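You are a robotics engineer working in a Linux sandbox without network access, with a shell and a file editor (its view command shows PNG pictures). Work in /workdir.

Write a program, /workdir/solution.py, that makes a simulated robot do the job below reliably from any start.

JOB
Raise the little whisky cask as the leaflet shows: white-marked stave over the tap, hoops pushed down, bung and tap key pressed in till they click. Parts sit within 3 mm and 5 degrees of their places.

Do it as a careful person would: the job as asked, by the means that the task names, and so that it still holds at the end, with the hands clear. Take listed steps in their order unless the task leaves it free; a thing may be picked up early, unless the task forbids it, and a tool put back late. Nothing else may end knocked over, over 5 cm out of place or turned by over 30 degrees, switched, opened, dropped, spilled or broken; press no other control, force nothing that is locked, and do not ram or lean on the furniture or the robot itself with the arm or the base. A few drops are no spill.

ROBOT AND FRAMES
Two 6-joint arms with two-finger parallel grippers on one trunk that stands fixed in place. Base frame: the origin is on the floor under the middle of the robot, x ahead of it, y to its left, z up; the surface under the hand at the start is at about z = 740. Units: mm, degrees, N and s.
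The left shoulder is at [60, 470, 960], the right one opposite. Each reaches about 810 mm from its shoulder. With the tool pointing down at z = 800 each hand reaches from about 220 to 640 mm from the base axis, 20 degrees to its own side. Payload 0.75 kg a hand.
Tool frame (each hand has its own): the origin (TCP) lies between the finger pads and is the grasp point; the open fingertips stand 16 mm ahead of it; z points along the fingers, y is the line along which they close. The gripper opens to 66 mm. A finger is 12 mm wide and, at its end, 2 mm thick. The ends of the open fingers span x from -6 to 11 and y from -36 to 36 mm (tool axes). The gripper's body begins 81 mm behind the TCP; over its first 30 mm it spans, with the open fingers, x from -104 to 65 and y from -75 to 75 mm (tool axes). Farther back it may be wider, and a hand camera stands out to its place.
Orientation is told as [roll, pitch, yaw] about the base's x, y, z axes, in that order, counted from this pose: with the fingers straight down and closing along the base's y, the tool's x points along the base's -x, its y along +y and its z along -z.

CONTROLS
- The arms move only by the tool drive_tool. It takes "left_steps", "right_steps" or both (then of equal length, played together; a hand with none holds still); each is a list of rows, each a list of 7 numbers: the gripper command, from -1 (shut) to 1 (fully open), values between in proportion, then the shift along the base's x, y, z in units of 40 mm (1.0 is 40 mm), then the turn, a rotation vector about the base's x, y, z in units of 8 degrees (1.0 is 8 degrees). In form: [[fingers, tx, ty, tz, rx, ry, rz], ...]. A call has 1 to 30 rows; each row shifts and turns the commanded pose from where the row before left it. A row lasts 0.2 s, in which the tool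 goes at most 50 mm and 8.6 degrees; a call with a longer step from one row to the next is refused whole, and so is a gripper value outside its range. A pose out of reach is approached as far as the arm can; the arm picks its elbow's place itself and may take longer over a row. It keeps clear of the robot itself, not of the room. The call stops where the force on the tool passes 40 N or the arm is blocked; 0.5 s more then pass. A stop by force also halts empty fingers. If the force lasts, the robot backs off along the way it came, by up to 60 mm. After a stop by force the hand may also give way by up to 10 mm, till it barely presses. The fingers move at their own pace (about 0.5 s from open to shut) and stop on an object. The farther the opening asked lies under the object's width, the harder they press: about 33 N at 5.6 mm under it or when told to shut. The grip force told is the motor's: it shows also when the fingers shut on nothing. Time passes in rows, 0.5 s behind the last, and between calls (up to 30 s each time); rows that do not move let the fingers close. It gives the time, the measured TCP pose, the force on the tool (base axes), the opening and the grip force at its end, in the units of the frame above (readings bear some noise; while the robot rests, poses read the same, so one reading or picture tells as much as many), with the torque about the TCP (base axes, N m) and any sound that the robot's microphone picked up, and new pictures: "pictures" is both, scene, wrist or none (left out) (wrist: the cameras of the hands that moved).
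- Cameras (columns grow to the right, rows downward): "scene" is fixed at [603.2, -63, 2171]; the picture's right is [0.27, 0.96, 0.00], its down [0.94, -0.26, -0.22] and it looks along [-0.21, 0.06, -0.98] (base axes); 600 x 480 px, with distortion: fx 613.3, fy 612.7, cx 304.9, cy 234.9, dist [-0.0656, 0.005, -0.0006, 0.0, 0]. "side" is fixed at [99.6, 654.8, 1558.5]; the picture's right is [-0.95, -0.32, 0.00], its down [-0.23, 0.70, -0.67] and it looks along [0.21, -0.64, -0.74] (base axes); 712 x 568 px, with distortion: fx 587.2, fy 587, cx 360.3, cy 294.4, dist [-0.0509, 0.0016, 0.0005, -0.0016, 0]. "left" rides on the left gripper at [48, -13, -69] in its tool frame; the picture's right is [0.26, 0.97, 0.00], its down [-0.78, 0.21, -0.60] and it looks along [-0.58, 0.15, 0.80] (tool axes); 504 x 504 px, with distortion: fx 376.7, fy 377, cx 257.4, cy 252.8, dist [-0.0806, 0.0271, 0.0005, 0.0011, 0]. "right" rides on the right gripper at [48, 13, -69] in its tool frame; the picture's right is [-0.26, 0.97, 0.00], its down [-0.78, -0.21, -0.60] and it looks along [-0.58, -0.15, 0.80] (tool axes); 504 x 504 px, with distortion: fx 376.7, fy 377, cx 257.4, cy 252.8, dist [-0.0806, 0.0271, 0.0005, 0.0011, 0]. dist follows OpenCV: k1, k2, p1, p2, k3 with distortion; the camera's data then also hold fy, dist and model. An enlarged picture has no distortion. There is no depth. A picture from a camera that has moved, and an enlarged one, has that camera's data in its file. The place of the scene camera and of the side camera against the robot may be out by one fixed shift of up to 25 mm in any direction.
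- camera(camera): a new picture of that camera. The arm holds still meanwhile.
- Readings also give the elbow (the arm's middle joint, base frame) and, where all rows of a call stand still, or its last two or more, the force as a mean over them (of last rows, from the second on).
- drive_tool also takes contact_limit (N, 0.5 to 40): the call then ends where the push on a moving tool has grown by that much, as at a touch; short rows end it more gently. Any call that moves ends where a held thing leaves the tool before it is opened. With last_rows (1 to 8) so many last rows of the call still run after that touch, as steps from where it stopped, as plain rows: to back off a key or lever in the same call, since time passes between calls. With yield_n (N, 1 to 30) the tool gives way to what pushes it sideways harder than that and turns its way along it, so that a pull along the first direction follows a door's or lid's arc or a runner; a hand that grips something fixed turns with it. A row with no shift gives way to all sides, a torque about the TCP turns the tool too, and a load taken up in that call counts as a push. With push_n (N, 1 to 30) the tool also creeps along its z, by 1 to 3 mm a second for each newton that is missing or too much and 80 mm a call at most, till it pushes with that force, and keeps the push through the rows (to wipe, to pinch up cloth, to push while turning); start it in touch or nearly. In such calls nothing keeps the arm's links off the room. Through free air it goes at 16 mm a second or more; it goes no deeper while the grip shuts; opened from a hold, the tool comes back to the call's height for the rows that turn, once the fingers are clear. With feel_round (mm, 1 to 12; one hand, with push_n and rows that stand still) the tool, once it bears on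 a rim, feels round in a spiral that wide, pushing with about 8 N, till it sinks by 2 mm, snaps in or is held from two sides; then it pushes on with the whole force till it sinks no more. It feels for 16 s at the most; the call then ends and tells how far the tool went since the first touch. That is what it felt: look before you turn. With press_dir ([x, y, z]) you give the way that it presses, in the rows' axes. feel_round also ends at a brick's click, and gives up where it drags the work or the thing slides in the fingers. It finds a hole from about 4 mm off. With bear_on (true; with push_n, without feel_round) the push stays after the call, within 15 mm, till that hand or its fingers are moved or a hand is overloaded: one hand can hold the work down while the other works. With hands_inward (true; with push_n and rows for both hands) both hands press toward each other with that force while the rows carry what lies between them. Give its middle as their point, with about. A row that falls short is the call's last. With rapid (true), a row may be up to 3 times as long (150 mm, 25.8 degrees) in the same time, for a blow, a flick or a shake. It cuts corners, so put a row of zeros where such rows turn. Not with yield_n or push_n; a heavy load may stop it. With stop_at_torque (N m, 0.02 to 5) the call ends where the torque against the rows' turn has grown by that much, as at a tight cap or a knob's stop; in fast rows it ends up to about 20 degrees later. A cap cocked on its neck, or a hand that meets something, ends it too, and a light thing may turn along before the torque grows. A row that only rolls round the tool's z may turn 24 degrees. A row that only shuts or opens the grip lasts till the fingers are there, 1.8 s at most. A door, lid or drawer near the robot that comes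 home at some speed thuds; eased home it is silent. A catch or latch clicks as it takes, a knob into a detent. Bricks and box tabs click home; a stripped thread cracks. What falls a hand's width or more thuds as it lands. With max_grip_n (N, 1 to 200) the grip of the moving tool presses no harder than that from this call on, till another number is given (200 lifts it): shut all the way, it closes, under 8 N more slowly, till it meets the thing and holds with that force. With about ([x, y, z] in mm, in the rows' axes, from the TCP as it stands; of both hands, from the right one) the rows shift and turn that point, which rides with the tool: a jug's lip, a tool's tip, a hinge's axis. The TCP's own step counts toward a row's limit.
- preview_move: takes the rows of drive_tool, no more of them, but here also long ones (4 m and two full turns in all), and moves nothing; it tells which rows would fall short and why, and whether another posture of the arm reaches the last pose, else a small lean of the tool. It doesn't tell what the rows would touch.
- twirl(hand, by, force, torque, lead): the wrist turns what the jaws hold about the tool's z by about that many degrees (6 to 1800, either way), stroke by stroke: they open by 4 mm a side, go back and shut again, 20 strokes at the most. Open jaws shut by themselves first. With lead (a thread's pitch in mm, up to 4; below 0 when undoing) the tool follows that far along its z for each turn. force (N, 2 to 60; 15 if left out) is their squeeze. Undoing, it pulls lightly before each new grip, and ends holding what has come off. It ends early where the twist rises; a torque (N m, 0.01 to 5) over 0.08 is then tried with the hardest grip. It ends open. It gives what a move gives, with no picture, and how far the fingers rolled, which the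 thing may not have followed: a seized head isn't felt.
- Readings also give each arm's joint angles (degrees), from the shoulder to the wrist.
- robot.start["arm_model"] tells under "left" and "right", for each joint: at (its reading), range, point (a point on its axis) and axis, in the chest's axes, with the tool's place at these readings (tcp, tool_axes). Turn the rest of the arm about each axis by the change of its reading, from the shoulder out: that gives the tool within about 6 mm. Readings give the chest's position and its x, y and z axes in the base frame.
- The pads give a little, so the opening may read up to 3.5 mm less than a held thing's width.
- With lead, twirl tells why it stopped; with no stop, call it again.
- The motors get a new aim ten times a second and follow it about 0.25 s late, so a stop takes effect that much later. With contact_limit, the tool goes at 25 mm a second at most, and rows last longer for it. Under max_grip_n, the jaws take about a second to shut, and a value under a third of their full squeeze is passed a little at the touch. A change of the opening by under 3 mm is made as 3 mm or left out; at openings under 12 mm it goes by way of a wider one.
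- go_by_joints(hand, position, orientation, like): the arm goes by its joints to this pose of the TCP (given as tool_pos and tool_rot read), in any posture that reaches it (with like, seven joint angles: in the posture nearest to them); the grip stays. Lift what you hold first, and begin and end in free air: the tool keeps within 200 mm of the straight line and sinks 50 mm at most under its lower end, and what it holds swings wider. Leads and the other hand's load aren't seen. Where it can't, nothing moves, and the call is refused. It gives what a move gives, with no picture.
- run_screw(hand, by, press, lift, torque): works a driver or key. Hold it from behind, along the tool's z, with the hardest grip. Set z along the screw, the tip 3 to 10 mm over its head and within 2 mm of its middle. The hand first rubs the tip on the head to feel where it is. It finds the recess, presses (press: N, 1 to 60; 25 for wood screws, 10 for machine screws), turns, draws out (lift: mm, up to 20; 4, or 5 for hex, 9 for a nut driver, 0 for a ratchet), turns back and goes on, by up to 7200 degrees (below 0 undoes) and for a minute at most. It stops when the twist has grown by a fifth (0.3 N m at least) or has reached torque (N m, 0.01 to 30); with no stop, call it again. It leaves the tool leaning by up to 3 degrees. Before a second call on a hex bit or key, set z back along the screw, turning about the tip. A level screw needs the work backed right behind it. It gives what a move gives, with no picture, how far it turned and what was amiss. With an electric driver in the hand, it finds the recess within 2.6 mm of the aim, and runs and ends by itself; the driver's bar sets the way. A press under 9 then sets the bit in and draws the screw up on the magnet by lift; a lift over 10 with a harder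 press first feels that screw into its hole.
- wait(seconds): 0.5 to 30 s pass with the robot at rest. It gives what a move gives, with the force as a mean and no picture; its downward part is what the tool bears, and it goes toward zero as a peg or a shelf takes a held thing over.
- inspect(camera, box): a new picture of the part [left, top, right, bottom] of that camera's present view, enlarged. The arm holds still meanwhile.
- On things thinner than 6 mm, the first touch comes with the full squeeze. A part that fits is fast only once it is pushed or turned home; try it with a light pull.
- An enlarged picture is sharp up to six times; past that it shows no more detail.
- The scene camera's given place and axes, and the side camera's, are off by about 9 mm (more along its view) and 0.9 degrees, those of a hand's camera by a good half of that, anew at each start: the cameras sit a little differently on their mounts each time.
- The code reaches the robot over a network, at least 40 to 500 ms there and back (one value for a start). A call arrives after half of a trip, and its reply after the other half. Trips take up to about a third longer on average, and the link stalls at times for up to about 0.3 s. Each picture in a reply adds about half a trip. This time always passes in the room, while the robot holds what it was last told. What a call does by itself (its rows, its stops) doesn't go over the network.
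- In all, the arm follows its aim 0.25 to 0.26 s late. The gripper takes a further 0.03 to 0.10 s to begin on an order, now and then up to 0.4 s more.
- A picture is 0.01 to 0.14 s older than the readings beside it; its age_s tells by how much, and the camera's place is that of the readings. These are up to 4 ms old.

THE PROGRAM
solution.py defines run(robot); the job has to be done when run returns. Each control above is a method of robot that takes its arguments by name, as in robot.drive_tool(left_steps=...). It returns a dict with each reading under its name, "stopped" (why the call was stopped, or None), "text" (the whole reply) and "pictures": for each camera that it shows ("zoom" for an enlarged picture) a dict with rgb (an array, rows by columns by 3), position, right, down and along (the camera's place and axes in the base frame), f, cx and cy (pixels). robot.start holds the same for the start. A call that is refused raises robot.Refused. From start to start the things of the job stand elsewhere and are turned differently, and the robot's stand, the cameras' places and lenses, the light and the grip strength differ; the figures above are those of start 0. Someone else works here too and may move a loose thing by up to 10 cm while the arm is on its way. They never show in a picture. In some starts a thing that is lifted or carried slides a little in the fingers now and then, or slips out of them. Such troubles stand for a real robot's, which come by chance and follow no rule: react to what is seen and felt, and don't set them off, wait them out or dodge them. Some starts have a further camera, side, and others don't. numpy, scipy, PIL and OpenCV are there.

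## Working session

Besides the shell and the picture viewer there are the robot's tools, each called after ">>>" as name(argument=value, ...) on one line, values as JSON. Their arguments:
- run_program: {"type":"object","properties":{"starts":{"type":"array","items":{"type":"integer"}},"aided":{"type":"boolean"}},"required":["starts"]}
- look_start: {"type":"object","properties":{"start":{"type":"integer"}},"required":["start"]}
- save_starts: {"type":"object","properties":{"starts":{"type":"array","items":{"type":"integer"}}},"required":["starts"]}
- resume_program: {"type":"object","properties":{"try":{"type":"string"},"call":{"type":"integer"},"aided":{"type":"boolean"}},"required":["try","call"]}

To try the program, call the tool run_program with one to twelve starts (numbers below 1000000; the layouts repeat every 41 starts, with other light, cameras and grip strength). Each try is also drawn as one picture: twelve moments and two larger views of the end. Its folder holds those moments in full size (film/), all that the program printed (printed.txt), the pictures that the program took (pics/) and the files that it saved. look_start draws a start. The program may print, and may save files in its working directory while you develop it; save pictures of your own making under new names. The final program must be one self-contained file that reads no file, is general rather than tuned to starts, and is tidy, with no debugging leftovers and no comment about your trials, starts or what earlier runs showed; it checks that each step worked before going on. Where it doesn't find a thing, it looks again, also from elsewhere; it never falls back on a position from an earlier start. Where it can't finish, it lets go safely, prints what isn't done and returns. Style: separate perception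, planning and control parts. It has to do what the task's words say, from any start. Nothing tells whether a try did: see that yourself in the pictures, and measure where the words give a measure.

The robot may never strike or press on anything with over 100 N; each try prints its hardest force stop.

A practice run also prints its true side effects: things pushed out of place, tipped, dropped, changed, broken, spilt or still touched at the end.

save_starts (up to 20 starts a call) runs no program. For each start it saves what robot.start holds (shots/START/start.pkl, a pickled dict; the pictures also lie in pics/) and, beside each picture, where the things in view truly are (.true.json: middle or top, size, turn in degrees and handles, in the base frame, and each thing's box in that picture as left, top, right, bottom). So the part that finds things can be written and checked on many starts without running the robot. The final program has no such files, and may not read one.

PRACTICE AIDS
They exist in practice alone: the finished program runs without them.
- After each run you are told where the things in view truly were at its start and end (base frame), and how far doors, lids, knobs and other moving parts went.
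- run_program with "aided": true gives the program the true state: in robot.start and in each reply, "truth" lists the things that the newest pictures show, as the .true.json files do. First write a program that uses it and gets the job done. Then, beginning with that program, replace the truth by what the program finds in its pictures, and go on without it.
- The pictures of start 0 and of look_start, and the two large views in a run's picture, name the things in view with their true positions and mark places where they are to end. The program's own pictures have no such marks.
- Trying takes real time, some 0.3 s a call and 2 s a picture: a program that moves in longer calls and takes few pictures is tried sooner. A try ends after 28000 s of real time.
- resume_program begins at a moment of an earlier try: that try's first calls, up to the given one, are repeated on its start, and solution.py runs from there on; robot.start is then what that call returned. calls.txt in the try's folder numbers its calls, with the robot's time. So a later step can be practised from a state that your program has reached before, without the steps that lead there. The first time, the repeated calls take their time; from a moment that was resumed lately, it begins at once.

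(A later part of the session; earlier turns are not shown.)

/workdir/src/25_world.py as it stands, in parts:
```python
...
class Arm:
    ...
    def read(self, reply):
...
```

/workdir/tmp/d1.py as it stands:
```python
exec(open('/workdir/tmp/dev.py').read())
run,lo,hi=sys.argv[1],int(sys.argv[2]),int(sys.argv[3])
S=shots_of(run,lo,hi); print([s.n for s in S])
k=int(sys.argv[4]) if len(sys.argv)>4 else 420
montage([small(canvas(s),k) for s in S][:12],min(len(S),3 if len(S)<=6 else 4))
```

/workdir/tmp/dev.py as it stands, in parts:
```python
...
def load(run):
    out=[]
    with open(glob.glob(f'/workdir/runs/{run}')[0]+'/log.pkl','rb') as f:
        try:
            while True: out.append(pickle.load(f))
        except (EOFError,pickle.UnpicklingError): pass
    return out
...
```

```bash
cd /workdir && cat tmp/dev.py | head -80; cat src/dev_trace.py; grep -n "ROUTE\|route" runs/032_start103/log.txt | head
```

```text
import os,glob,pickle,json,time,sys
os.environ['OMP_NUM_THREADS']='1'; os.environ['OPENBLAS_NUM_THREADS']='1'
for f in sorted(glob.glob('/workdir/src/[0-9]*.py')): exec(compile(open(f).read(),f,'exec'))
np.set_printoptions(precision=2,suppress=True,linewidth=200)
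def start_of(s): return pickle.load(open(f'/workdir/shots/{s%41}/start.pkl','rb'))
def canvas(shot,scale=1): return cv2.resize((255*(shot.rgb[...,::-1]/255)**0.7).astype(np.uint8),None,fx=scale,fy=scale,interpolation=cv2.INTER_CUBIC)
def dots(im,uv,scale=1,col=(0,255,255)):
    for p in uv:
        q=((p+.5)*scale-.5)
        if abs(q).max()<5000: cv2.circle(im,(int(round(q[0]*8)),int(round(q[1]*8))),6,col,-1,cv2.LINE_AA,3)
    return im
def montage(ims,n,f='/workdir/tmp/a.png'):
    ims=list(ims)
    while len(ims)%n: ims.append(np.zeros_like(ims[0]))
    cv2.imwrite(f,np.vstack([np.hstack(ims[i:i+n]) for i in range(0,len(ims),n)]))
MARKED=pickle.load(open('/workdir/tmp/marked.pkl','rb'))
LAYOUTS={}
for _s,_m in sorted(MARKED.items()): LAYOUTS.setdefault(tuple(_m),_s)
def ideal_world(s):
    w=World(start_of(s))
    for a in w.arms: a.stand=standing(*(MARKED[s%41]-(11,135.9)),TABLE).inverse(); a.mount=a.chain.tool(a.q).inverse()@Shot(start_of(s)['pictures'][a.hand]).pose
    return w
def load(run):
    out=[]
    with open(glob.glob(f'/workdir/runs/{run}')[0]+'/log.pkl','rb') as f:
        try:
            while True: out.append(pickle.load(f))
        except (EOFError,pickle.UnpicklingError): pass
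    return out
def shots_of(run,lo=0,hi=1e9):
    res=[]
    for kind,n,d in load(run):
        if kind=='shot' and lo<=n<=hi:
            if 'jpg' in d:
                sh=Shot(dict(d['pic'],rgb=cv2.imdecode(d['jpg'],1)[...,::-1])); sh.pose=Pose(*d['pose']); cover_fingers(sh,Pose(*d['tool']),d['width']); sh.blockers=[Solid(c,p.astype(float)) for c,p in d['blockers']]
            else: sh=Shot(d['pic']); sh.pose=Pose(*d['pose']); sh.free=np.unpackbits(d['free'])[:504*504].reshape(504,504)
            sh.d=d; sh.n=n; res.append(sh)
    return res
def topview(shots,z=5,box=(-230,280,-400,400),res=1.0):
    xs=np.arange(box[1],box[0],-res); ys=np.arange(box[3],box[2],-res); P=grid(xs,ys,[z]); best=np.zeros(len(P)); out=np.zeros((len(P),3),np.uint8)
    for sh in shots:
        ok=sh.shows(P); sol=FIXTURE_SOLIDS+[STAVE.solids[0].placed(Pose(*p)) for n,p,_ in sh.d['things'] if n=='stave' and p]
        ok[ok]=unhidden(P[ok],sh.pose.t,[s for s in sol]); d=P-sh.pose.t; w=ok*(-d[:,2])/np.linalg.norm(d,axis=1)**3; take=w>best
        uv=np.round(sh.project(P[take])).astype(int); out[take]=canvas(sh)[uv[:,1],uv[:,0]]; best[take]=w[take]
    return out.reshape(len(xs),len(ys),3)
def zooms_of(run):
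    res=collections.defaultdict(list)
    for kind,n,d in load(run):
        if kind=='zoom': sh=Shot(d['pic']); sh.pose=Pose(*d['pose']); sh.d=d; res[d['name']].append(sh)
    return res
def small(im,k): return cv2.resize(im,(k,k),interpolation=cv2.INTER_AREA)
def pfit(shots,model,p0,reaches=(14,10,7,5,4,3,3),sd=3,slack=.4,show=True):
    """model(p,eye)->visible edges (bench frame); each view may shift a bit"""
    p=np.r_[p0,np.zeros(3*len(shots))].astype(float); n=len(p0); prior=np.r_[np.broadcast_to(1/np.array(sd,float),n),np.full(3*len(shots),3/slack)]; q0=p.copy()
    for reach in reaches:
        rows=[];rhs=[]
        for i,sh in enumerate(shots):
            def f(p): e,_=model(p[:n],sh); e=e.copy(); e[:,:3]+=p[n+3*i:n+3*i+3]; return e
            e=f(p); vis=model(p[:n],sh)[1]&sh.shows(e[:,:3]); px,nr=sh.edge_normals(e); off,found=sh.find_edges(px,nr,reach,1.0); ok=vis&found
            J=np.stack([((sh.project(f(p+.01*d)[:,:3])-px)*nr).sum(1)*100 if k<n or 0<=k-n-3*i<3 else np.zeros(len(e)) for k,d in enumerate(np.eye(len(p)))],1)
            rows.append(J[ok]); rhs.append(off[ok])
        J=np.vstack(rows); b=np.concatenate(rhs); d=np.zeros(len(p))
        for sc in (reach,reach/2,reach/3,reach/4):
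            w=1/(1+((b-J@d)/sc)**2)**2; d=np.linalg.solve(J.T@(J*w[:,None])+np.diag(prior**2),J.T@(w*b)-prior**2*(p-q0))
        p+=d
    ims=[]
    for i,sh in enumerate(shots):
        e,vis=model(p[:n],sh); ims.append(dots(canvas(sh),sh.project(e[vis,:3]+p[n+3*i:n+3*i+3])))
    if show: print(p[:n].round(2),'support',(np.abs(b-J@d)<1.5).mean().round(2),'shifts',np.linalg.norm(p[n:].reshape(-1,3),axis=1).round(1))
    return p[:n],ims
def lathe_model(rings,solids,x,y,sh,sides=()):
    eye=sh.pose.t-(x,y,0); e=np.vstack([circle(r,z,48) for r,z in rings]+[flanks(r,a,b,eye,6) for r,a,b in sides]); vis=unhidden(e[:,:3],eye,solids); e[:,:2]+=(x,y); return e,vis

# ---------------- dev only ----------------
import faulthandler, pickle, time, traceback, os, sys, glob
LIMIT = 5400
class Trace:
    def __init__(s, robot):
        s.robot, s.start, s.Refused, s.n, s.t = robot, robot.start, robot.Refused, 0, robot.start['time_s']
        s.f = open('log.pkl', 'wb'); s.txt = open('log.txt', 'w'); s.t0 = time.time(); s.truth = robot.start.get('truth'); s.last = robot.start
    def dump(s, kind, d):
        pickle.dump((kind, s.n, d), s.f); s.f.flush()
    def note(s, *a):
        print(f'{s.n:4d} {s.t:6.1f}', *a, file=s.txt, flush=True)
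    def __getattr__(s, name):
        def f(**k):
            if time.time() - s.t0 > LIMIT - 60: raise SystemExit('dev time limit')
            r = getattr(s.robot, name)(**k); s.n += 1; s.t = r.get('time_s', s.t); s.last = r
            if r.get('pictures'): s.truth = r.get('truth')
            s.dump('call', dict(name=name, args=k, reply={a: b for a, b in r.items() if a not in ('pictures', 'truth', 'text')}))
            if r.get('stopped'): s.note('STOPPED', r['stopped'])
            extra = [l for l in r['text'].split('\n') if not l.startswith(('left_', 'right_', 'time_s', 'chest', 'left joints', 'right joints', 'truth')) and 'pics/' not in l and l.strip() not in ('', 'taken')]
            if extra: s.note('TEXT', ' | '.join(extra)[:300])
            if PRESSING: h = PRESSING[0]; s.note('   pressing', r[h + '_tool_pos'], 'F', r[h + '_ft_force'], 'w', r[h + '_gripper_width'])
            return r
        return f
TR = JOB = None; PRESSING = []
def note(*a):
    if TR: TR.note(*a)
def P_(p): return None if p is None else (p.R.copy(), p.t.copy())
def wrap_(cls, name, before=None, after=None):
    old = getattr(cls, name) if cls else globals()[name]
    @functools.wraps(old)
    def new(self, *a, **k):
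        if before: before(self, *a, **k)
        r = old(self, *a, **k)
        if after: after(self, r, *a, **k)
        return r
    setattr(cls, name, new) if cls else globals().update({name: new})
def r1(v): return np.round(v, 1).tolist()
def nm(t): return t.name + (str(JOB.world.staves.index(t)) + '>' + str(t.home and groove_place(t.home)) if t.shape is STAVE else '')
def sg(s): return f'sup {s.support:.2f} n {s.count} c {s.contrast:.2f}' + ('' if s.good else ' BAD')
def where(t, p):
    if p is None: return None
    if t.home is not None and p.t[2] > 45: return 'home' + str(r1(Pose().step_to(max(alike(t.shape, t.home), key=lambda h: h.R[:, 0] @ p.R[:, 0]).inverse() @ p)))
    return str(r1(p.t)) + f' yaw {azimuth_of(p.R[:, 0]):.0f} tilt {angle_between(p.R[:, 2], EZ):.0f}'
def truth_of(t, p):
    if not TR.truth or p is None or getattr(JOB, 'off', None) is None: return ''
    h = {STAVE: 70, LID: 17}.get(t.shape, 7); c = p(h * EZ)
    ts = [x for x in TR.truth if t.name in x['name']]
    if not ts: return ''
    x = min(ts, key=lambda x: length(x['centre'] - JOB.off - c))
    return f"TRUE-seen {r1(x['centre'] - JOB.off - c)} tilt {x['tilt']}"
def _shot(self, shot, *a, **k):
    shot.n = TR.n; shot.told = shot.pose; shot.pic = self.servo.reply['pictures'][self.arm.hand]
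def _sight(self, ok, shot, *a, **k):
    arm = self.arm
    note('  look', arm.hand, ok, 'miss', r1(length(shot.told((0, 0, 200)) - shot.pose((0, 0, 200)))), 'doubt', r1(self.calibration.doubt(arm.q)[0]))
    jpg = cv2.imencode('.jpg', shot.rgb[..., ::-1], [cv2.IMWRITE_JPEG_QUALITY, 94, cv2.IMWRITE_JPEG_SAMPLING_FACTOR, cv2.IMWRITE_JPEG_SAMPLING_FACTOR_444])[1]
    TR.dump('shot', dict(hand=arm.hand, pic=dict(shot.pic, rgb=None), jpg=jpg, pose=P_(shot.pose), told=P_(shot.told), tool=P_(arm.tool), q=arm.q, width=arm.width, ok=ok,
        blockers=[(b.corners.astype('f4'), b.planes.astype('f4')) for b in shot.blockers], grips=[P_(a.grip) for a in self.world.arms],
        things=[(t.name, P_(t.pose), t.sure) for t in self.world.things], held=[a.held and self.world.things.index(a.held) for a in self.world.arms], truth=TR.truth))
wrap_(Hand, 'shoot', after=_shot); wrap_(Hand, 'sight', after=_sight)
def _line(self, r, tool, *a, **k): note('   line', self.arm.hand, 'err', r1(tool.step_to(self.arm.tool)[:3]), 'F', self.reply[self.arm.hand + '_ft_force'], 'w', self.arm.width)
def _settle(self, r, tool, *a, **k): note('   settle', 'err', r1(tool.step_to(self.arm.tool)))
def _travel(self, r, P, *a, **k): note('   travel', self.arm.hand, 'err', r1(self.arm.tool_at(P).step_to(self.arm.tool)[:3]), 'q', np.round(self.arm.q).astype(int).tolist())
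wrap_(Servo, 'line', after=_line); wrap_(Servo, 'settle', after=_settle); wrap_(Hand, 'move', after=_travel)
wrap_(Servo, 'shut', after=lambda s, r: note('  shut', s.arm.width))
wrap_(Servo, 'press', before=lambda s, f, p, *a: (PRESSING.append(s.arm.hand), note(' PRESS', r1(f), 'at', r1(s.arm.tool(p)), 'r', r1(length(s.arm.tool(p)[:2])), *map(r1, a))),
      after=lambda s, r, f, p, *a: (PRESSING.clear(), note(' pressed to', r1(s.arm.tool(p)), 'r', r1(length(s.arm.tool(p)[:2])), 'click', s.world.clicked)))
wrap_(Hand, 'take', before=lambda s, t, g: note('TAKE', s.arm.hand, nm(t), 'grip', [x is g for x in grips_for(t.shape)].index(True), 'slant', round(angle_between((t.pose @ g.pose).R[:, 2], -EZ)), where(t, t.pose)))
wrap_(Hand, 'lower', after=lambda s, r, st, *a: note(' lowered', r, r1(st.pose.step_to(s.arm.held.pose))))
for _n in ('push_in', 'push_down'):
    wrap_(Hand, _n, before=lambda s, p, n=_n: note(n.upper(), p.kind, s.arm.hand, 'az', round(azimuth_of(p.outward)), 'slant', round(angle_between(p.tool.R[:, 2], -EZ)), 'r', r1(length(p.point[:2])), 'z', r1(p.point[2]), 'depth', r1(p.depth)))
wrap_(None, 'at_rest', after=lambda shots, s, t, o: note(' at_rest', nm(t), len(shots), sg(s), where(t, s.pose), truth_of(t, s.pose)))
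wrap_(None, 'in_the_fingers', after=lambda shots, s, arm, o: note(' in_fingers', len(shots), sg(s), r1(Pose().step_to(arm.held.pose.inverse() @ s.pose)), truth_of(arm.held, s.pose)))
def _picked(self, r, shot, things):
    for t in things:
        if t.pose is not None: note('FOUND', nm(t), where(t, t.pose), truth_of(t, t.pose))
wrap_(Lookout, 'pick_out', after=_picked)
wrap_(Lookout, 'search_table', before=lambda s, things, *a: note('SEARCH', [nm(t) for t in things]))
wrap_(None, 'find_leaflet', after=lambda s, p: note('LEAFLET', p and r1(p.t)))
wrap_(Mishap, '__init__', before=lambda s, *a: note('MISHAP', *a))
class Pk(pickle.Pickler):
    def persistent_id(s, o):
        if isinstance(o, Trace): return 'TR'
        if isinstance(o, dict) and 'text' in o: return 'None'
        if isinstance(o, type) and globals().get(o.__name__) is o and o.__module__ == Pose.__module__: return o.__name__
        if isinstance(o, Shape):
            for k, v in globals().items():
                if v is o: return k
                if isinstance(v, (list, tuple)) and k.isupper():
                    for i, x in enumerate(v):
                        if x is o: return f'{k}[{i}]'
class Upk(pickle.Unpickler):
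    def persistent_load(s, k): return eval(k)
def ck_name(r): return 'ck_' + '_'.join(f'{x:.0f}' for x in r['left_tool_pos'] + r['right_tool_pos']) + '.pkl'
def checkpoint(job, label):
    with open(ck_name(TR.last), 'wb') as f: Pk(f).dump(job)
    note('CHECKPOINT', label)
def restore(start):
    here = np.array(start['left_tool_pos'] + start['right_tool_pos'])
    best = min(glob.glob('/workdir/runs/*/ck_*_*.pkl'), key=lambda f: (round(length(np.array(os.path.basename(f)[3:-4].split('_'), float) - here) / 4), f))
    note('RESTORED', best)
    return Upk(open(best, 'rb')).load()
class Steps(list):
    def __delitem__(s, k):
        list.__delitem__(s, k)
        if s:
            hand = next(iter(JOB.hands.values())); hand.servo.call('wait', seconds=0.5); checkpoint(JOB, 'before ' + s[0][0])
def dev_work(job): job.work()
if os.path.exists('/workdir/src/dev_extra.py'): exec(open('/workdir/src/dev_extra.py').read())
def run(robot):
    global TR, JOB
    faulthandler.dump_traceback_later(LIMIT, exit=True, file=open('hang.txt', 'w'))
    TR = Trace(robot)
    try:
        if TR.t > 1: JOB = restore(TR.start)
        else:
            JOB = Cooper(TR); JOB.to_do = Steps(JOB.to_do)
            JOB.off = next((np.r_[np.array(t['centre'][:2]) - (11, 135.9), 740] for t in TR.start.get('truth', ()) if 'marked' in t['name']), None)
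        dev_work(JOB)
    except BaseException: note(traceback.format_exc()); print(traceback.format_exc()[-400:])
    print('calls', TR.n, 'sim', TR.t, 'real', round(time.time() - TR.t0))
    faulthandler.cancel_dump_traceback_later()
```

```bash
cd /workdir && cat src/55_routes.py
```

```text
# ======================================================================================
# Planning: grips, and routes from station to station
# ======================================================================================

FINGER_FACE = np.vstack([np.linspace((8, 0, 16.4), (17.6, 0, -31), 100), np.linspace((-1.7, 0, 16.4), (-18.9, 0, -31), 100)])
HOOP_BITE = 10.0

# A rough grip catches a thing by its corners, which only does for moving it about on the table.
Grip = collections.namedtuple("Grip", "pose width opening cost rough", defaults=[False])


def pinches(edge, up, across, tilts, bite, width, opening, cost=0.0):
    """Grips that close along across over an edge.  The fingers lean by each tilt and reach bite below the edge."""
    along, grips = np.cross(across, up), []
    for tilt, side in itertools.product(tilts, (1, -1)):
        R = axes_from(turn(across * tilt) @ -up, side * across)
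        heights, offsets = FINGER_FACE @ R.T @ up, FINGER_FACE @ R.T @ along
        touching = offsets[heights < heights.min() + bite]
        origin = edge - up * (heights.min() + bite) - along * (touching.min() + touching.max()) / 2
        grips.append(Grip(Pose(R, origin), width, opening, cost + 0.6 * (tilt / 60) ** 2))
    return grips


def fits_round(shape, grip):
    """Whether the open fingers of a grip keep clear of the shape."""
    faces = grip.pose(np.vstack([FINGER_FACE + side * grip.opening / 2 * EY for side in (-1, 1)]))
    return min(solid.gap(faces).min() for solid in shape.solids) > 1.5


@functools.cache
def grips_for(shape):
    """The ways to hold a shape; a grip's pose is the tool's in the shape's frame."""
    if shape is STAVE:
        bites = (14, 20, 0), (10.5, 18, 0.4), (7.5, 16, 1.0)
        spots = [(0, span(65, 5))] + [(x, np.r_[-65:-34:5, 35:66:5]) for x in (-3.5, 3.5)]
        by_top = [pinches((x, 0, STAVE.LENGTH), EZ, EY, tilts, bite, STAVE.THICKNESS, opening, cost + abs(x) / 10)
                  for bite, opening, cost in bites for x, tilts in spots]
        by_edges = [pinches((0, 4.5 * side, z), side * EY, EX, span(40, 20), 7.5, width, width + 14, cost)
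                    for side in (-1, 1) for z, width, cost in ((124, 28, 3), (95, 29, 3), (45, 31, 4))]
        return sum(by_top + by_edges, [])
    if shape is LID:
        return pinches(LID.TOP * EZ, EZ, EY, span(50, 10), 13.5, 2 * LID.COLLAR, 48)
    if shape is BUNG:
        head = (BUNG.SHANK + BUNG.BEVEL) / 2 * EZ
        spots = (BUNG.TOP * EZ, EZ, 13.5, 0), (head + BUNG.RADIUS * EX, EX, 20, 1)
        return [grip for (edge, up, bite, cost), (opening, more) in itertools.product(spots, ((44, 0), (35, 1)))
                for grip in pinches(edge, up, EY, span(50, 10), bite, 2 * BUNG.RADIUS, opening, cost + more)]
    if shape is KEY:
        up = KEY.rests[0].R[2]
        lying = [pinches(KEY.middle + KEY.THICKNESS / 2 * EY, up, EX, (-40, -20, 0, 20, 30, 35, 38, 41, 44, 47, 49), 7.5,
                         KEY.WIDTH, opening, cost) for opening, cost in ((52, 0), (43, 1))]
        by_shank = pinches((0, 5, 7.5), up, EX, span(45, 15), 11, 10, 22, 2)
        by_ends = pinches((0, 0, KEY.TOP / 2), up, np.cross(EX, up), span(45, 15), 7, KEY.TOP, 48, 4)
        standing_up = pinches(KEY.TOP * EZ, EZ, EX, span(45, 5), 12, KEY.WIDTH, 52)
        spots = [((0, 5, 6), yaw, 11, 10, 33) for yaw in (-35, -18, 18, 35)]
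        spots += [((16 * side, 3, 31), 90 - side * yaw, 7.5, 16, 35) for side in (-1, 1) for yaw in (0, 18, 35)]
        aslant = [grip._replace(rough=True) for spot, yaw, *sizes in spots
                  for grip in pinches(spot, up, turn(yaw * up) @ EX, span(60, 15), *sizes, 8) if fits_round(KEY, grip)]
        return sum(lying, []) + by_shank + by_ends + standing_up + aslant
    up, outward = turn(-LEAN * EY) @ EZ, turn(-LEAN * EY) @ EX
    return pinches((shape.top_radius, 0, shape.HEIGHT), up, outward, span(50, 10), HOOP_BITE, shape.WALL, 14)


def seated(grip, meant):
    """A grip once the pads have squared and centred the thing; along them it stays as it was."""
    step = Pose().step_to(meant.inverse() @ grip)
    return meant @ Pose().moved(step * (1, 0, 1, 0, 1, 0))


class Station:
    """Where a thing can be let go: its poses on the way there, first in free air and then in touch."""

    def __init__(self, above, down):
        self.above, self.down, self.way, self.pose = above, down, above + down, down[-1]


def groove_station(place, pose=None):
    lift = 40 if place == 0 else 21
    down = [stave_seat(place, lift, -2, 3), stave_seat(place, 0, -2, 3), stave_seat(place)] if pose is None else [pose]
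    return Station([stave_seat(place, lift, 13, 3), stave_seat(place, lift, 3, 3)], down)


def way_out(thing, solids):
    """The least level shift after which a thing on the table has nothing over it."""
    skin = thing.pose(thing.shape.skin)
    near = [solid for solid in solids if solid.gap(thing.centre) < 170]
    for reach in range(0, 73, 8):
        ways = np.array([reach * heading(angle) for angle in range(0, 360, 30)])
        points = skin + (ways[:, None] + np.outer((8, 30, 45, 60, 75), EZ))[:, :, None]
        room = np.min([solid.gap(points).min(-1) for solid in near] + [np.full(points.shape[:2], 20)], axis=0)
        room = np.minimum(room[:, 1:].min(1), room[:, 0] + (4 if reach else np.inf))
        if room.max() > (6 if reach else 2):
            return ways[room.argmax()]
    return np.zeros(3)


def stations_at(shape, pose, aside=np.zeros(3)):
    """The stations for a thing that rests in this pose, one for each of its symmetries."""
    if shape is STAVE and groove_place(pose) is not None:
        return [groove_station(groove_place(pose), pose)]
    over_cask = shape in HOOPS and length(pose.t[:2]) < 60
    lift = max(52, CASK_TOP + 25 - pose.t[2]) if over_cask else 52
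    heights = (lift, 8) if aside.any() else (lift,)
    return [Station([same.shifted(aside + height * EZ) for height in heights], [same]) for same in alike(shape, pose)]


def home_stations(thing):
    """The stations from which a thing gets to its home."""
    def station(pose):
        if thing.shape in HOOPS:
            pose = Pose(pose.R, (0, 0, CASK_TOP + 2 + HOOP_BITE - thing.shape.HEIGHT))
            return Station([pose.shifted(26 * EZ), pose.shifted(8 * EZ)], [pose])
        depth = {LID: LID.UNDERSIDE, BUNG: BUNG.SHANK, KEY: KEY.SHANK}[thing.shape]
        poses = [pose.shifted((depth + height) * EZ) for height in (20, 4, -7.5)]
        return Station(poses[:2], poses[2:])

    if thing.shape is STAVE:
        return [groove_station(groove_place(thing.home))]
    return [station(pose) for pose in alike(thing.shape, thing.home)]


def varied(world, thing, station, misses):
    """A station's way after so many misses.  A stave keeps off its neighbours, and if need be shoulders them aside."""
    along, inward, _ = station.pose.R.T
    place = groove_place(station.pose) if thing.shape is STAVE else None
    if place is None:
        shift = 2 * heading(90 * misses) * (misses > 1)
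        return Station(*([pose.shifted(shift) for pose in poses] for poses in (station.above, station.down)))
    neighbours = {groove_place(other.pose): other.pose for other in world.staves if other.pose and other is not thing}
    aside = np.mean([stave_seat(k).local(neighbours[k % 12].t)[0] if k % 12 in neighbours else 3 * (k - place)
                     for k in (place - 1, place + 1)])
    sway = np.array([0, 1, -1, 0] if misses else [0]) * (1.5 + 0.5 * misses) * (-1) ** misses
    touching = [station.down[0].shifted((aside + x) * along + min(misses, 1.5) * inward) for x in sway]
    return Station([pose.shifted(aside * along) for pose in station.above], touching + station.down[1:])


def standoff(tool):
    """Where the empty hand waits, wide open, before it goes in to this pose."""
    back = tool.shifted(-22 * tool.R[..., 2])
    return back.shifted(np.maximum(tool.t[..., 2] + 30 - back.t[..., 2], 62 - back(FINGERTIP)[..., 2])[..., None] * EZ)


def strain(q):
    """A cost for postures near the joints' limits."""
    return (np.maximum(0, 1 - np.minimum(q - JOINT_LOW, JOINT_HIGH - q) / 25) ** 2).sum(-1)


@functools.cache
def grip_table(shape):
    poses, *numbers = zip(*grips_for(shape))
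    return Pose.stack(poses), *np.array(numbers, float)


def grip_costs(arm, shape, station, solids):
    """What each grip costs this arm at a station: infinite if out of reach or without room."""
    poses, widths, openings, costs, roughs = grip_table(shape)
    tools = [pose @ poses for pose in station.way]
    waiting = standoff(tools[-1])
    halfway = Pose(waiting.R, (waiting.t + 2 * tools[-1].t) / 3)
    postures = arm.joints_for(Pose.stack([*tools, halfway, waiting]), 4)
    flatness = np.maximum(waiting.R[:, 2, 2] + np.cos(65 * RAD), 0)
    cramp = np.maximum(6 - arm.plate_gap(postures[-3]), 0) ** 2
    costs = np.nan_to_num(costs / 2 + 0.4 * strain(postures).max(0) + 12 * flatness + 0.06 * cramp, nan=np.inf)
    costs[(roughs > 0) & (station.pose.t[2] > 30)] = np.inf
    for width, opening in set(zip(widths, openings)):
        least = np.where(np.isfinite(costs) & (widths == width) & (openings == opening), 8.0, np.nan)
        for stage, gap, less in ((-3, opening, 0), (-3, width, -0.5), (-2, opening, 0), (-1, 66, 3), (0, width, 2)):
            some = np.flatnonzero(least > 0.7)
            if len(some):
                least[some] = np.minimum(least[some], Room(arm, solids, gap).at(postures[stage, some], 8, tips_on_table=True) - less)
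        costs += np.where(least <= 0.7, np.inf, 0.1 * np.fmax(4 - least, 0) ** 2)
    return costs


def distrust(arm, thing, station):
    """A cost for the grips at a station that are like those with which this arm has failed."""
    tools = station.pose @ grip_table(thing.shape)[0]
    return sum(np.exp(-(((tools.R - failed.R) / 0.6) ** 2).sum((1, 2)) - (((tools.t - failed.t) / 50) ** 2).sum(1))
               for culprit, failed in thing.failed_grips if culprit is arm)


Move = collections.namedtuple("Move", "arm grip start end")


def cheapest_route(arms, shape, starts, relays, goals, costs_at):
    """(cost, moves) from a start to a goal, by way of relays if need be.  Each of them is a list of stations."""
    stops = [starts, *relays, goals]
    tables = [np.array([[costs_at(arm, station) for arm in arms] for station in stop]) for stop in stops]
    least = np.array([table.min(0).ravel() for table in tables])
    pairs = least[:, None] + least[None]
    total, previous = dijkstra(pairs.min(2) + 2, indices=0, return_predecessors=True)
    here, moves = len(stops) - 1, []
    while previous[here] >= 0:
        arm, grip = divmod(pairs[previous[here], here].argmin(), len(grips_for(shape)))
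        start, end = (stops[k][tables[k][:, arm, grip].argmin()] for k in (previous[here], here))
        moves.insert(0, Move(arms[arm], grips_for(shape)[grip], start, end))
        here = previous[here]
    return total[-1], moves


def table_relays(world, thing):
    """Free spots on the table, handy for both arms, where a thing can be laid down to be taken anew."""
    shape, solids = thing.shape, world.solids([thing])
    rest = max(shape.rests, key=lambda rest: rest.R[2] @ thing.pose.R[2])
    radius, apart, count = (20, 35, 36) if shape is STAVE else (max(np.linalg.norm(shape.skin[:, :2], axis=1).max(), 42), 70, 7)
    spots = grid(np.arange(radius - 185, 232 - radius, 8), np.arange(radius - 350, 390 - radius, 8), [0])
    for solid in solids:
        spots = spots[solid.gap(spots + solid.centre * EZ) > radius + 8]
    spots = spots[sorted(set(peaks(-cdist(spots, world.shoulders()).max(1), spots, apart, count)))] if len(spots) else spots
    poses = [standing(*spot, yaw) @ rest for spot in spots for yaw in range(0, 360, 360 if shape.is_round(rest) else 30)]
    return [stations_at(shape, pose) for pose in poses if all(solid.gap(pose(shape.skin)).min() > 4 for solid in solids)]


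def upright_relays(world, stave):
    """The free places in the groove and slots in the rack."""
    taken = np.array([other.pose.t for other in world.staves if other.pose is not None] + [stave_seat(0).t])
    stations = [groove_station(place) for place in range(12)]
    slots = [RACK_POSE @ RACK.slot(index) for index in range(12) if stave.on_table]
    stations += [Station([slot.shifted(height * EZ) for height in (45, 20)], [slot.shifted(11 * EZ), slot]) for slot in slots]
    return [[station] for station in stations if cdist([station.pose.t], taken).min() > 18]


def route_home(world, thing, arms):
    """The moves that bring a thing from where it rests to its home."""
    solids = world.solids([thing]) + ([] if thing.on_table else [LOOSE_LAYER])
    starts = stations_at(thing.shape, thing.pose, way_out(thing, solids) if thing.on_table else np.zeros(3))
    goals = home_stations(thing)

    @functools.cache
    def costs_at(arm, station):
        return grip_costs(arm, thing.shape, station, solids) + distrust(arm, thing, station)

    relays = upright_relays(world, thing) if thing.shape is STAVE else []
    cost, moves = cheapest_route(arms, thing.shape, starts, relays, goals, costs_at)
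    if cost > 5 and thing.on_table:
        cost, moves = cheapest_route(arms, thing.shape, starts, relays + table_relays(world, thing), goals, costs_at)
    return moves


def pressing_move(world, thing):
    """The arm, the grip and the way round in which a thing that stands in its hole is best pressed home."""
    solids, options = world.solids([thing]) + [LOOSE_LAYER], []
    slants = 8 * (1 + grip_table(thing.shape)[0].R[:, 2, 2])
    for start, arm in itertools.product(stations_at(thing.shape, thing.pose), world.arms):
        home = max(alike(thing.shape, thing.home), key=lambda pose: pose.R[:, 0] @ start.pose.R[:, 0])
        end = Station([start.pose], [home])
        costs = np.maximum(*(grip_costs(arm, thing.shape, station, solids) for station in (start, end)))
        costs += slants + distrust(arm, thing, start)
        options.append((costs.min(), Move(arm, grips_for(thing.shape)[costs.argmin()], start, end)))
    cost, move = min(options, key=lambda option: option[0])
    return move if np.isfinite(cost) else None


def stave_order(world, marked):
    """The (stave, place) pairs in an order in which the arms can reach them all.

    The ring is taken apart in thought, the handiest place first, and raised the other way round.
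    """
    arms = world.arms
    slots = {stations_at(STAVE, stave.pose)[0]: stave for stave in world.staves if stave is not marked}
    at_slots = {(arm, station): grip_costs(arm, STAVE, station, world.solids([stave]))
                for station, stave in slots.items() for arm in arms}
    for costs in at_slots.values():
        costs += 0.007 * np.isfinite(costs).sum()
    grooves, filled, order = [groove_station(place) for place in range(12)], set(range(12)), []

    @functools.cache
    def at_groove(arm, place, neighbours):
        solids = world.solids() + [STAVE.solids[0].placed(stave_seat(other)) for other in neighbours]
        return grip_costs(arm, STAVE, grooves[place], solids)

    def costs_at(arm, station):
        if station in slots:
            return at_slots[arm, station]
        place = grooves.index(station)
        return at_groove(arm, place, frozenset(others & {(place + side) % 12 for side in (-1, 1)}))

    for _ in range(11):
        options = []
        for place in filled - {0}:
            others = filled - {place}
            relays = [[grooves[free]] for free in range(12) if free not in filled]
            cost, moves = cheapest_route(arms, STAVE, list(slots), relays, [grooves[place]], costs_at)
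            beside = sum((place + side) % 12 in others for side in (-1, 1))
            options.append((cost + 0.6 * (place < 6) + 0.3 * beside, place, moves))
        _, place, moves = min(options, key=lambda option: option[0])
        order.append((slots.pop(moves[0].start if moves else next(iter(slots))), place))
        filled.remove(place)
    return [(marked, 0)] + order[::-1]
```

```bash
cd /workdir && cat > tmp/h1.py <<'E'
exec(open('/workdir/tmp/dev.py').read())
for kind,n,d in load('032_start103'):
    if kind=='call' and 43<=n<=50:
        r=d['reply']; print(n,d['name'],{k[6:]:r[k] for k in r if k.startswith('right_') and 'elbow' not in k}, r.get('heard'))
        if d['name']=='drive_tool': print(np.array(list(d['args'].values())[0]).round(3)[:4].tolist())
    if kind=='shot' and 41<=n<=51: print(n,d['hand'],d['tool'][1].round(1),d['tool'][0].round(2).tolist())
E
timeout 100 python3 tmp/h1.py; timeout 100 python3 tmp/d1.py 032_start103 41 53
```

```text
41 right [-194.4  110.8   69. ] [[-0.86, 0.5, -0.0], [0.5, 0.86, -0.0], [-0.0, -0.0, -1.0]]
43 camera {} None
43 left [-77.8 198.1  94.2] [[0.06, 0.8, -0.6], [0.56, -0.53, -0.64], [-0.83, -0.3, -0.48]]
44 drive_tool {'tool_pos': [258.3, 54.5, 808.4], 'tool_rot': [-1.1, -1.2, -27.5], 'ft_force': [-2.6, -8.1, 0.6], 'moment': [0.12, 0.03, -0.02], 'gripper_width': 26.4, 'gripper_force': 32.9, 'joint angles': [69.7, 53.6, 0.0, 52.3, -1.1, 75.4, 97.4]} None
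[[-1.0, 0.019, 0.05, 0.077, 0.033, -0.018, 0.004], [-1.0, 0.018, 0.018, 0.003, 0.009, -0.004, 0.048], [-1.0, 0.0, 0.0, 0.0, 0.0, 0.0, 0.0]]
45 drive_tool {'tool_pos': [257.7, 53.0, 757.6], 'tool_rot': [-1.3, -1.0, -27.2], 'ft_force': [-2.0, -6.2, 9.2], 'moment': [-0.06, 0.05, 0.01], 'gripper_width': 26.4, 'gripper_force': 32.8, 'joint angles': [69.6, 57.8, 0.0, 54.1, -0.8, 69.4, 97.1]} None
[[-1.0, -0.055, -0.049, -0.127, -0.065, 0.023, -0.014], [-1.0, 0.001, 0.001, -0.076, 0.001, 0.001, 0.002], [-1.0, 0.001, 0.001, -0.117, 0.001, 0.002, 0.003], [-1.0, 0.0, -0.0, -0.117, 0.001, 0.002, 0.003]]
46 drive_tool {'tool_pos': [257.0, 51.7, 756.6], 'tool_rot': [-1.7, -0.9, -27.3], 'ft_force': [-1.1, -4.4, 4.9], 'moment': [0.25, -0.07, 0.0], 'gripper_width': 41.8, 'gripper_force': 0.1, 'joint angles': [69.6, 57.9, 0.0, 54.1, -0.7, 69.7, 97.1]} None
[[0.273, 0.015, 0.088, 0.333, 0.122, -0.049, -0.008], [0.273, 0.0, 0.0, 0.0, 0.0, 0.0, 0.0]]
47 go_by_joints {'tool_pos': [257.3, 52.2, 756.5], 'tool_rot': [-1.5, -1.0, -27.3], 'ft_force': [1.0, 1.8, 2.5], 'moment': [0.24, -0.04, 0.0], 'gripper_width': 38.8, 'gripper_force': 0.1, 'joint angles': [69.6, 57.9, 0.0, 54.2, -0.8, 69.5, 97.1]} None
48 drive_tool {'tool_pos': [406.9, -111.3, 923.2], 'tool_rot': [-6.9, 10.0, -19.6], 'ft_force': [-4.3, -5.1, 1.6], 'moment': [0.12, -0.05, 0.03], 'gripper_width': 41.1, 'gripper_force': 0.0, 'joint angles': [43.7, 39.7, 0.0, 56.8, 5.8, 94.2, 62.5]} None
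[[0.273, 0.183, -0.079, 0.301, 0.04, 0.001, -0.004], [0.273, 0.37, -0.245, 0.309, -0.071, 0.068, -0.001], [0.273, 0.542, -0.408, 0.476, -0.1, 0.114, 0.002], [0.273, 0.507, -0.443, 0.475, -0.087, 0.126, 0.007]]
49 go_by_joints {'tool_pos': [406.6, -111.5, 923.4], 'tool_rot': [-7.1, 9.9, -19.8], 'ft_force': [-2.3, -1.7, -1.8], 'moment': [0.06, -0.13, 0.01], 'gripper_width': 41.7, 'gripper_force': 0.1, 'joint angles': [43.7, 39.7, 0.0, 56.8, 5.7, 94.3, 62.8]} None
50 drive_tool {'tool_pos': [404.2, -58.8, 1062.3], 'tool_rot': [11.4, -6.7, -11.0], 'ft_force': [4.3, 3.8, 1.6], 'moment': [-0.08, 0.12, -0.04], 'gripper_width': 41.7, 'gripper_force': 0.1, 'joint angles': [50.1, 29.0, 0.0, 48.8, -0.2, 89.0, 60.4]} None
[[0.273, 0.03, 0.126, 0.403, 0.175, -0.278, 0.066], [0.273, 0.019, 0.19, 0.433, 0.214, -0.354, 0.144], [0.273, 0.001, 0.275, 0.69, 0.335, -0.54, 0.216], [0.273, -0.033, 0.25, 0.717, 0.344, -0.535, 0.209]]
[41, 43, 52]
```

View /workdir/tmp/a.png

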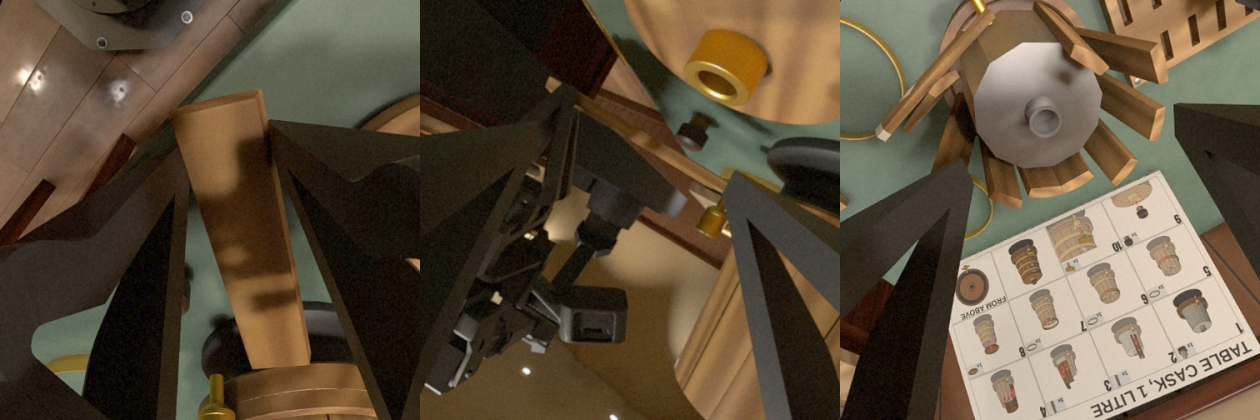

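```bash
cd /workdir && cat src/50_paths.py src/67_lookout.py
```

```text
# ======================================================================================
# Planning: clearance and free paths
# ======================================================================================

class Room:
    """Tells how much room an arm, with this opening and load, has in given postures."""
    PLENTY = 40.0

    def __init__(self, arm, solids, width, load=(), other=None):
        self.arm, self.width, self.load = arm, width, load
        self.solids, self.base = list(solids) + KEEP_OUT, arm.stand(arm.chain.shoulder) - 100 * EZ
        self.lows = np.array([solid.low for solid in self.solids])
        self.highs = np.array([solid.high for solid in self.solids])
        self.other = None
        if other is not None:
            centres, radii = other.balls(other.q, other.width)
            coarse = (radii > 0) | (np.arange(len(radii)) % 9 == 0)
            self.other = centres[coarse], np.maximum(radii[coarse], 8) + (40 if other.held else 10)

    def at(self, q, plenty=PLENTY, tips_on_table=False):
        centres, radii = self.arm.balls(np.atleast_2d(q), self.width, self.load)
        count = len(centres)
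        off_base = (np.linalg.norm(centres - self.base, axis=-1) - radii)[:, :-2 * BALLS_PER_LIMB].min(1) - ARM_BASE_RADIUS
        centres, radii = centres.reshape(-1, 3), np.tile(radii, count)
        low, high = (centres - (radii + plenty)[:, None]).T, (centres + (radii + plenty)[:, None]).T
        room = np.minimum(plenty, centres[:, 2] - radii + (np.where(radii > 0, -4, 3) if tips_on_table else 0))
        for index in np.flatnonzero(((self.lows < high.max(1)) & (self.highs > low.min(1))).all(1)):
            solid = self.solids[index]
            near = np.flatnonzero((low[2] < solid.high[2]) & (low[1] < solid.high[1]) & (high[1] > solid.low[1])
                                  & (low[0] < solid.high[0]) & (high[0] > solid.low[0]))
            room[near] = np.minimum(room[near], solid.gap(centres[near]) - radii[near])
        if self.other is not None:
            some = np.flatnonzero((radii > 0) | (np.arange(len(radii)) % 5 == 0))
            room[some] = np.minimum(room[some], (cdist(centres[some], self.other[0]) - self.other[1]).min(1) - radii[some])
        return np.minimum(room.reshape(count, -1).min(1), off_base)


JOINT_LEVERS = np.array([8.0, 8.0, 6.0, 4.0, 4.0, 2.0])


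def travel(a, b):
    """About how far (mm) the hand goes between two postures."""
    return np.linalg.norm((a - b) * JOINT_LEVERS, axis=-1)


def between(a, b, spacing):
    return a + (b - a) * np.linspace(0, 1, int(travel(a, b) / spacing) + 2)[:, None]


def stepping_stones(arm, ends, dice, count=700):
    """Postures to pass through: near a path's ends, round the cask, and anywhere between."""
    share = np.clip(dice.uniform(-0.6, 1.6, (count, 1)), 0, 1)
    mixed = ends[0] + share * (ends[1] - ends[0])
    tools = Pose(about_z(dice.uniform(-180, 180, count) * (dice.random(count) < 0.5)), np.zeros(3)) @ arm.tool_at(mixed)
    shifts = (dice.normal(0, 1, (count, 3)) + 0.7 * EZ) * dice.choice([25, 50, 100], (count, 1))
    drawn_in = np.clip(mixed + dice.normal(0, 15, (count, 6)) + (0, -30, 25, 0, 0, 0), JOINT_LOW + 4, JOINT_HIGH - 4)
    stones = np.vstack([arm.joints_for(tools.shifted(shifts), 3), drawn_in[:count // 5]])
    stones = stones[np.isfinite(stones[:, 0])]
    return stones[np.argsort(travel(stones[:, None], ends).sum(1) * dice.uniform(1, 1.4, len(stones)))]


def find_path(room, start, goal):
    """Postures to go through by the joints, as far from everything as can be; None if there is no way."""
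    ends = np.array([start, goal])
    at_ends, dice = room.at(ends), np.random.default_rng(0)

    def passable(q):
        needed = np.minimum(wanted, (at_ends - 2 + 0.1 * np.maximum(travel(q[:, None], ends) - 30, 0)).min(1))
        return room.at(q, wanted) >= needed

    def open_way(a, b):
        return all(passable(between(a, b, spacing)).all() for spacing in (70, max(wanted * 0.6, 6)))

    def straightened(path):
        kept = [0]
        while kept[-1] < len(path) - 1:
            ahead = range(len(path) - 1, kept[-1] + 1, -1)
            kept.append(next((k for k in ahead if open_way(path[kept[-1]], path[k])), kept[-1] + 1))
        return [path[k] for k in kept[1:]]

    for wanted in (24, 16, 10, 6):
        if open_way(start, goal):
            return [goal]
        trees = [[[start]], [[goal]]]
        stones = stepping_stones(room.arm, ends, dice)
        for stone in stones[passable(stones)]:
            reached = []
            for tree in trees:
                branch = tree[travel(np.array([path[-1] for path in tree]), stone).argmin()]
                if open_way(branch[-1], stone):
                    tree.append(branch + [stone])
                    reached.append(branch)
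            if len(reached) == 2:
                return straightened(reached[0] + [stone] + reached[1][::-1])
    return None

# ======================================================================================
# Control: taking the cameras to where they see things
# ======================================================================================

class Lookout:
    def __init__(self, world, hands):
        self.world, self.hands = world, hands

    def view(self, points, distances, elevations, without=(), dislike=lambda eyes: 0):
        """A shot of these points by the empty hand that has the better view."""
        options = []
        for hand in self.hands:
            if not hand.arm.held:
                busy = hand.partner.arm.held is not None
                solids = self.world.solids(without) + (hand.partner.arm.solids() if busy else [])
                options.append((*best_view(hand.room(shy=busy, width=66), points, solids, distances, elevations, dislike), hand))
        _, q, hand = min(options, key=lambda option: option[0])
        if q is None:
            raise Mishap("no camera gets a view")
        hand.move(q)
        hand.servo.open_to(66)
        return hand.look()

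    def two_views(self, points, distances, elevations, without=(), earlier=()):
        """Shots of these points from sides that lie well apart, and not from where the earlier ones were taken."""
        shots, centre = [], points.mean(0)

        def dislike(eyes):
            return (sum(900 * unit(eyes[:, :2] - centre[:2]) @ unit(shot.pose.t[:2] - centre[:2]) for shot in shots)
                    + sameness(eyes, [*shots, *earlier]))

        for _ in range(2):
            shots.append(self.view(points, distances, elevations, without, dislike))
        return shots

    def find_marked_stave(self, shots):
        """The stave whose top is plainly the palest, in these shots or in further ones."""
        staves = self.world.staves
        for _ in range(4):
            pallor = [whiteness(shots, stave) for stave in staves]
            if max(pallor) > max(1.25 * sorted(pallor)[-2], 0.55):
                return staves[np.argmax(pallor)]
            shots = self.two_views(np.array([stave.pose(STAVE.LENGTH * EZ) for stave in staves]), (270, 340), (55, 70), staves, shots)
        raise Mishap("the white-marked stave was not found")

    def measure_leaflet(self, shots):
        """See where the leaflet stands; till that is known, the arms keep off the whole back of the table."""
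        foot = find_leaflet(shots)
        if foot is None:
            with contextlib.suppress(Mishap):
                foot = find_leaflet([self.view(grid([170], (y - 80, y + 80), [5]), (350, 420), (55, 70)) for y in (-200, -40, 120)] + shots)
        if foot is not None:
            self.world.leaflet = leaflet_solid(LEAFLET_WIDTH + 30).placed(foot)

    def check_grip(self, hand):
        """See with both cameras how the held thing sits in the fingers; False if it does not show there."""
        arm, thing = hand.arm, hand.arm.held
        shots = [hand.look()]

        def dislike(eyes):
            return (1200 * (1 - np.abs(unit(eyes - thing.centre) @ arm.tool.R[:, 0 if thing.shape in HOOPS else 1]))
                    + sameness(eyes, shots[-1:]))

        for _ in range(2):
            with contextlib.suppress(Mishap):
                shots.append(self.view(thing.pose(thing.shape.skin[::3]), view_distances(thing.shape), (10, 25, 40, 55), [thing], dislike))
            sighting = in_the_fingers(shots, arm, self.world.solids([thing]))
            if sighting.good:
                thing.pose, arm.grip = sighting.pose, sighting.pose.inverse() @ arm.tool
                return True
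        return False

    def measure(self, thing):
        """The best sighting, from two sides and if need be from two more, where a thing is believed to rest."""
        elevations, shots, best = (55, 70, 85) if thing.on_table else (20, 30, 45), (), Sighting(None)
        for _ in range(2):
            shots = self.two_views(thing.pose(thing.shape.skin[::3]), view_distances(thing.shape), elevations, [thing], shots)
            sighting = at_rest(shots, thing, self.world.solids([thing]))
            if sighting.plain:
                return sighting
            best = best_of([best, sighting])
        return best

    def measure_ring(self, staves):
        """Look down on the staves in the groove, and more closely at those that cannot be made out."""
        shots = self.two_views(circle(50, CASK_TOP + 1, 12)[:, :3], (210, 250, 300), (50, 62))
        for stave in [stave for stave in staves if stave.pose and not self.update(shots, stave)]:
            self.find(stave, stave.pose)

    def update(self, shots, thing):
        sighting = at_rest(shots, thing, self.world.solids([thing]))
        if sighting.good:
            thing.pose = sighting.pose
        return sighting.good

    def search_table(self, things, near):
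        """Look over the table, always where there is most hope, till these things are found."""
        for thing in things:
            thing.pose = None
        spots = table_grid(20) + 8 * EZ
        spots = spots[np.min([solid.gap(spots) for solid in self.world.solids()], axis=0) > 10]
        hope, patches, shots = np.exp(-np.linalg.norm(spots - near, axis=1) / 400), cdist(spots, spots) < 130, []
        for _ in range(30):
            missing = [thing for thing in things if thing.pose is None]
            if not missing:
                break
            patch = patches[(patches @ hope).argmax()]
            patch = patch & (hope > 0.4 * hope[patch].max())
            hope[patch] *= 0.5
            with contextlib.suppress(Mishap):
                shot = self.view(spots[patch][::3], (300, 350, 400, 450), (55, 70, 85), dislike=lambda eyes: sameness(eyes, shots))
                shots.append(shot)
                self.pick_out(shot, missing)
                hope[shot.shows(spots[:, None] + circle(18, 0, 4)[:, :3]).all(1) & (cdist(spots, [shot.pose.t])[:, 0] < 480)
                     & unhidden(spots, shot.pose.t, self.world.solids(self.world.loose) + shot.blockers, 6)] *= 0.1

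    def pick_out(self, shot, things):
        """Whatever in this shot looks like one of the things gets a closer look."""
        for thing in things:
            others, may_lean = self.world.solids(), len(things) == 1 and thing.shape in (*HOOPS, LID)
            known = [other.pose.t for other in self.world.things if other.pose]
            guesses = scan_table(shot, thing.shape, others) if thing.pose is None else []
            likely = best_of(on_the_table([shot], thing.shape, guess, others, 3) for guess in guesses if cdist([guess.t], known).min() > 12)
            if may_lean and likely.pose and likely.quality < 0.6:
                likely = best_of([likely, propped_up([shot], thing.shape, likely.pose, others)])
            if likely.quality < 0.42 or likely.contrast < 0.3:
                continue
            points = likely.pose(thing.shape.skin[::3])
            closer = self.view(points, view_distances(thing.shape), (55, 70, 85), dislike=lambda eyes: sameness(eyes, [shot]))
            rivals = [rival for rival in things if rival.pose is None and (rival is thing or {rival.shape, thing.shape} <= {*HOOPS})]
            found = {rival: best_of(on_the_table([closer], rival.shape, guess, others, 4)
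                                    for guess in [likely.pose] + scan_table(closer, rival.shape, others)
                                    if length(guess.t - likely.pose.t) < 60) for rival in rivals}
            best = max(found, key=lambda rival: found[rival].quality)
            if may_lean and (found[best].quality < 0.6 or found[best].pose.t[2] > 2):
                found[best] = propped_up([shot, closer], best.shape, likely.pose, others)
            if found[best].quality > 0.6 and found[best].count > 45 and found[best].contrast > 0.35:
                best.pose = found[best].pose

    def find(self, thing, *poses):
        """Find a resting thing: in one of the poses in which it may be, or else somewhere on the table."""
        best = Sighting(None)
        for pose in poses:
            thing.pose = pose
            sighting = self.measure(thing)
            if sighting.plain:
                thing.pose = sighting.pose
                return
            best = best_of([best, sighting])
        self.search_table([thing], poses[0].t)
        if thing.pose is None and not best.good:
            raise Mishap(f"the {thing.name} was not found")
        thing.pose = thing.pose or best.pose
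```

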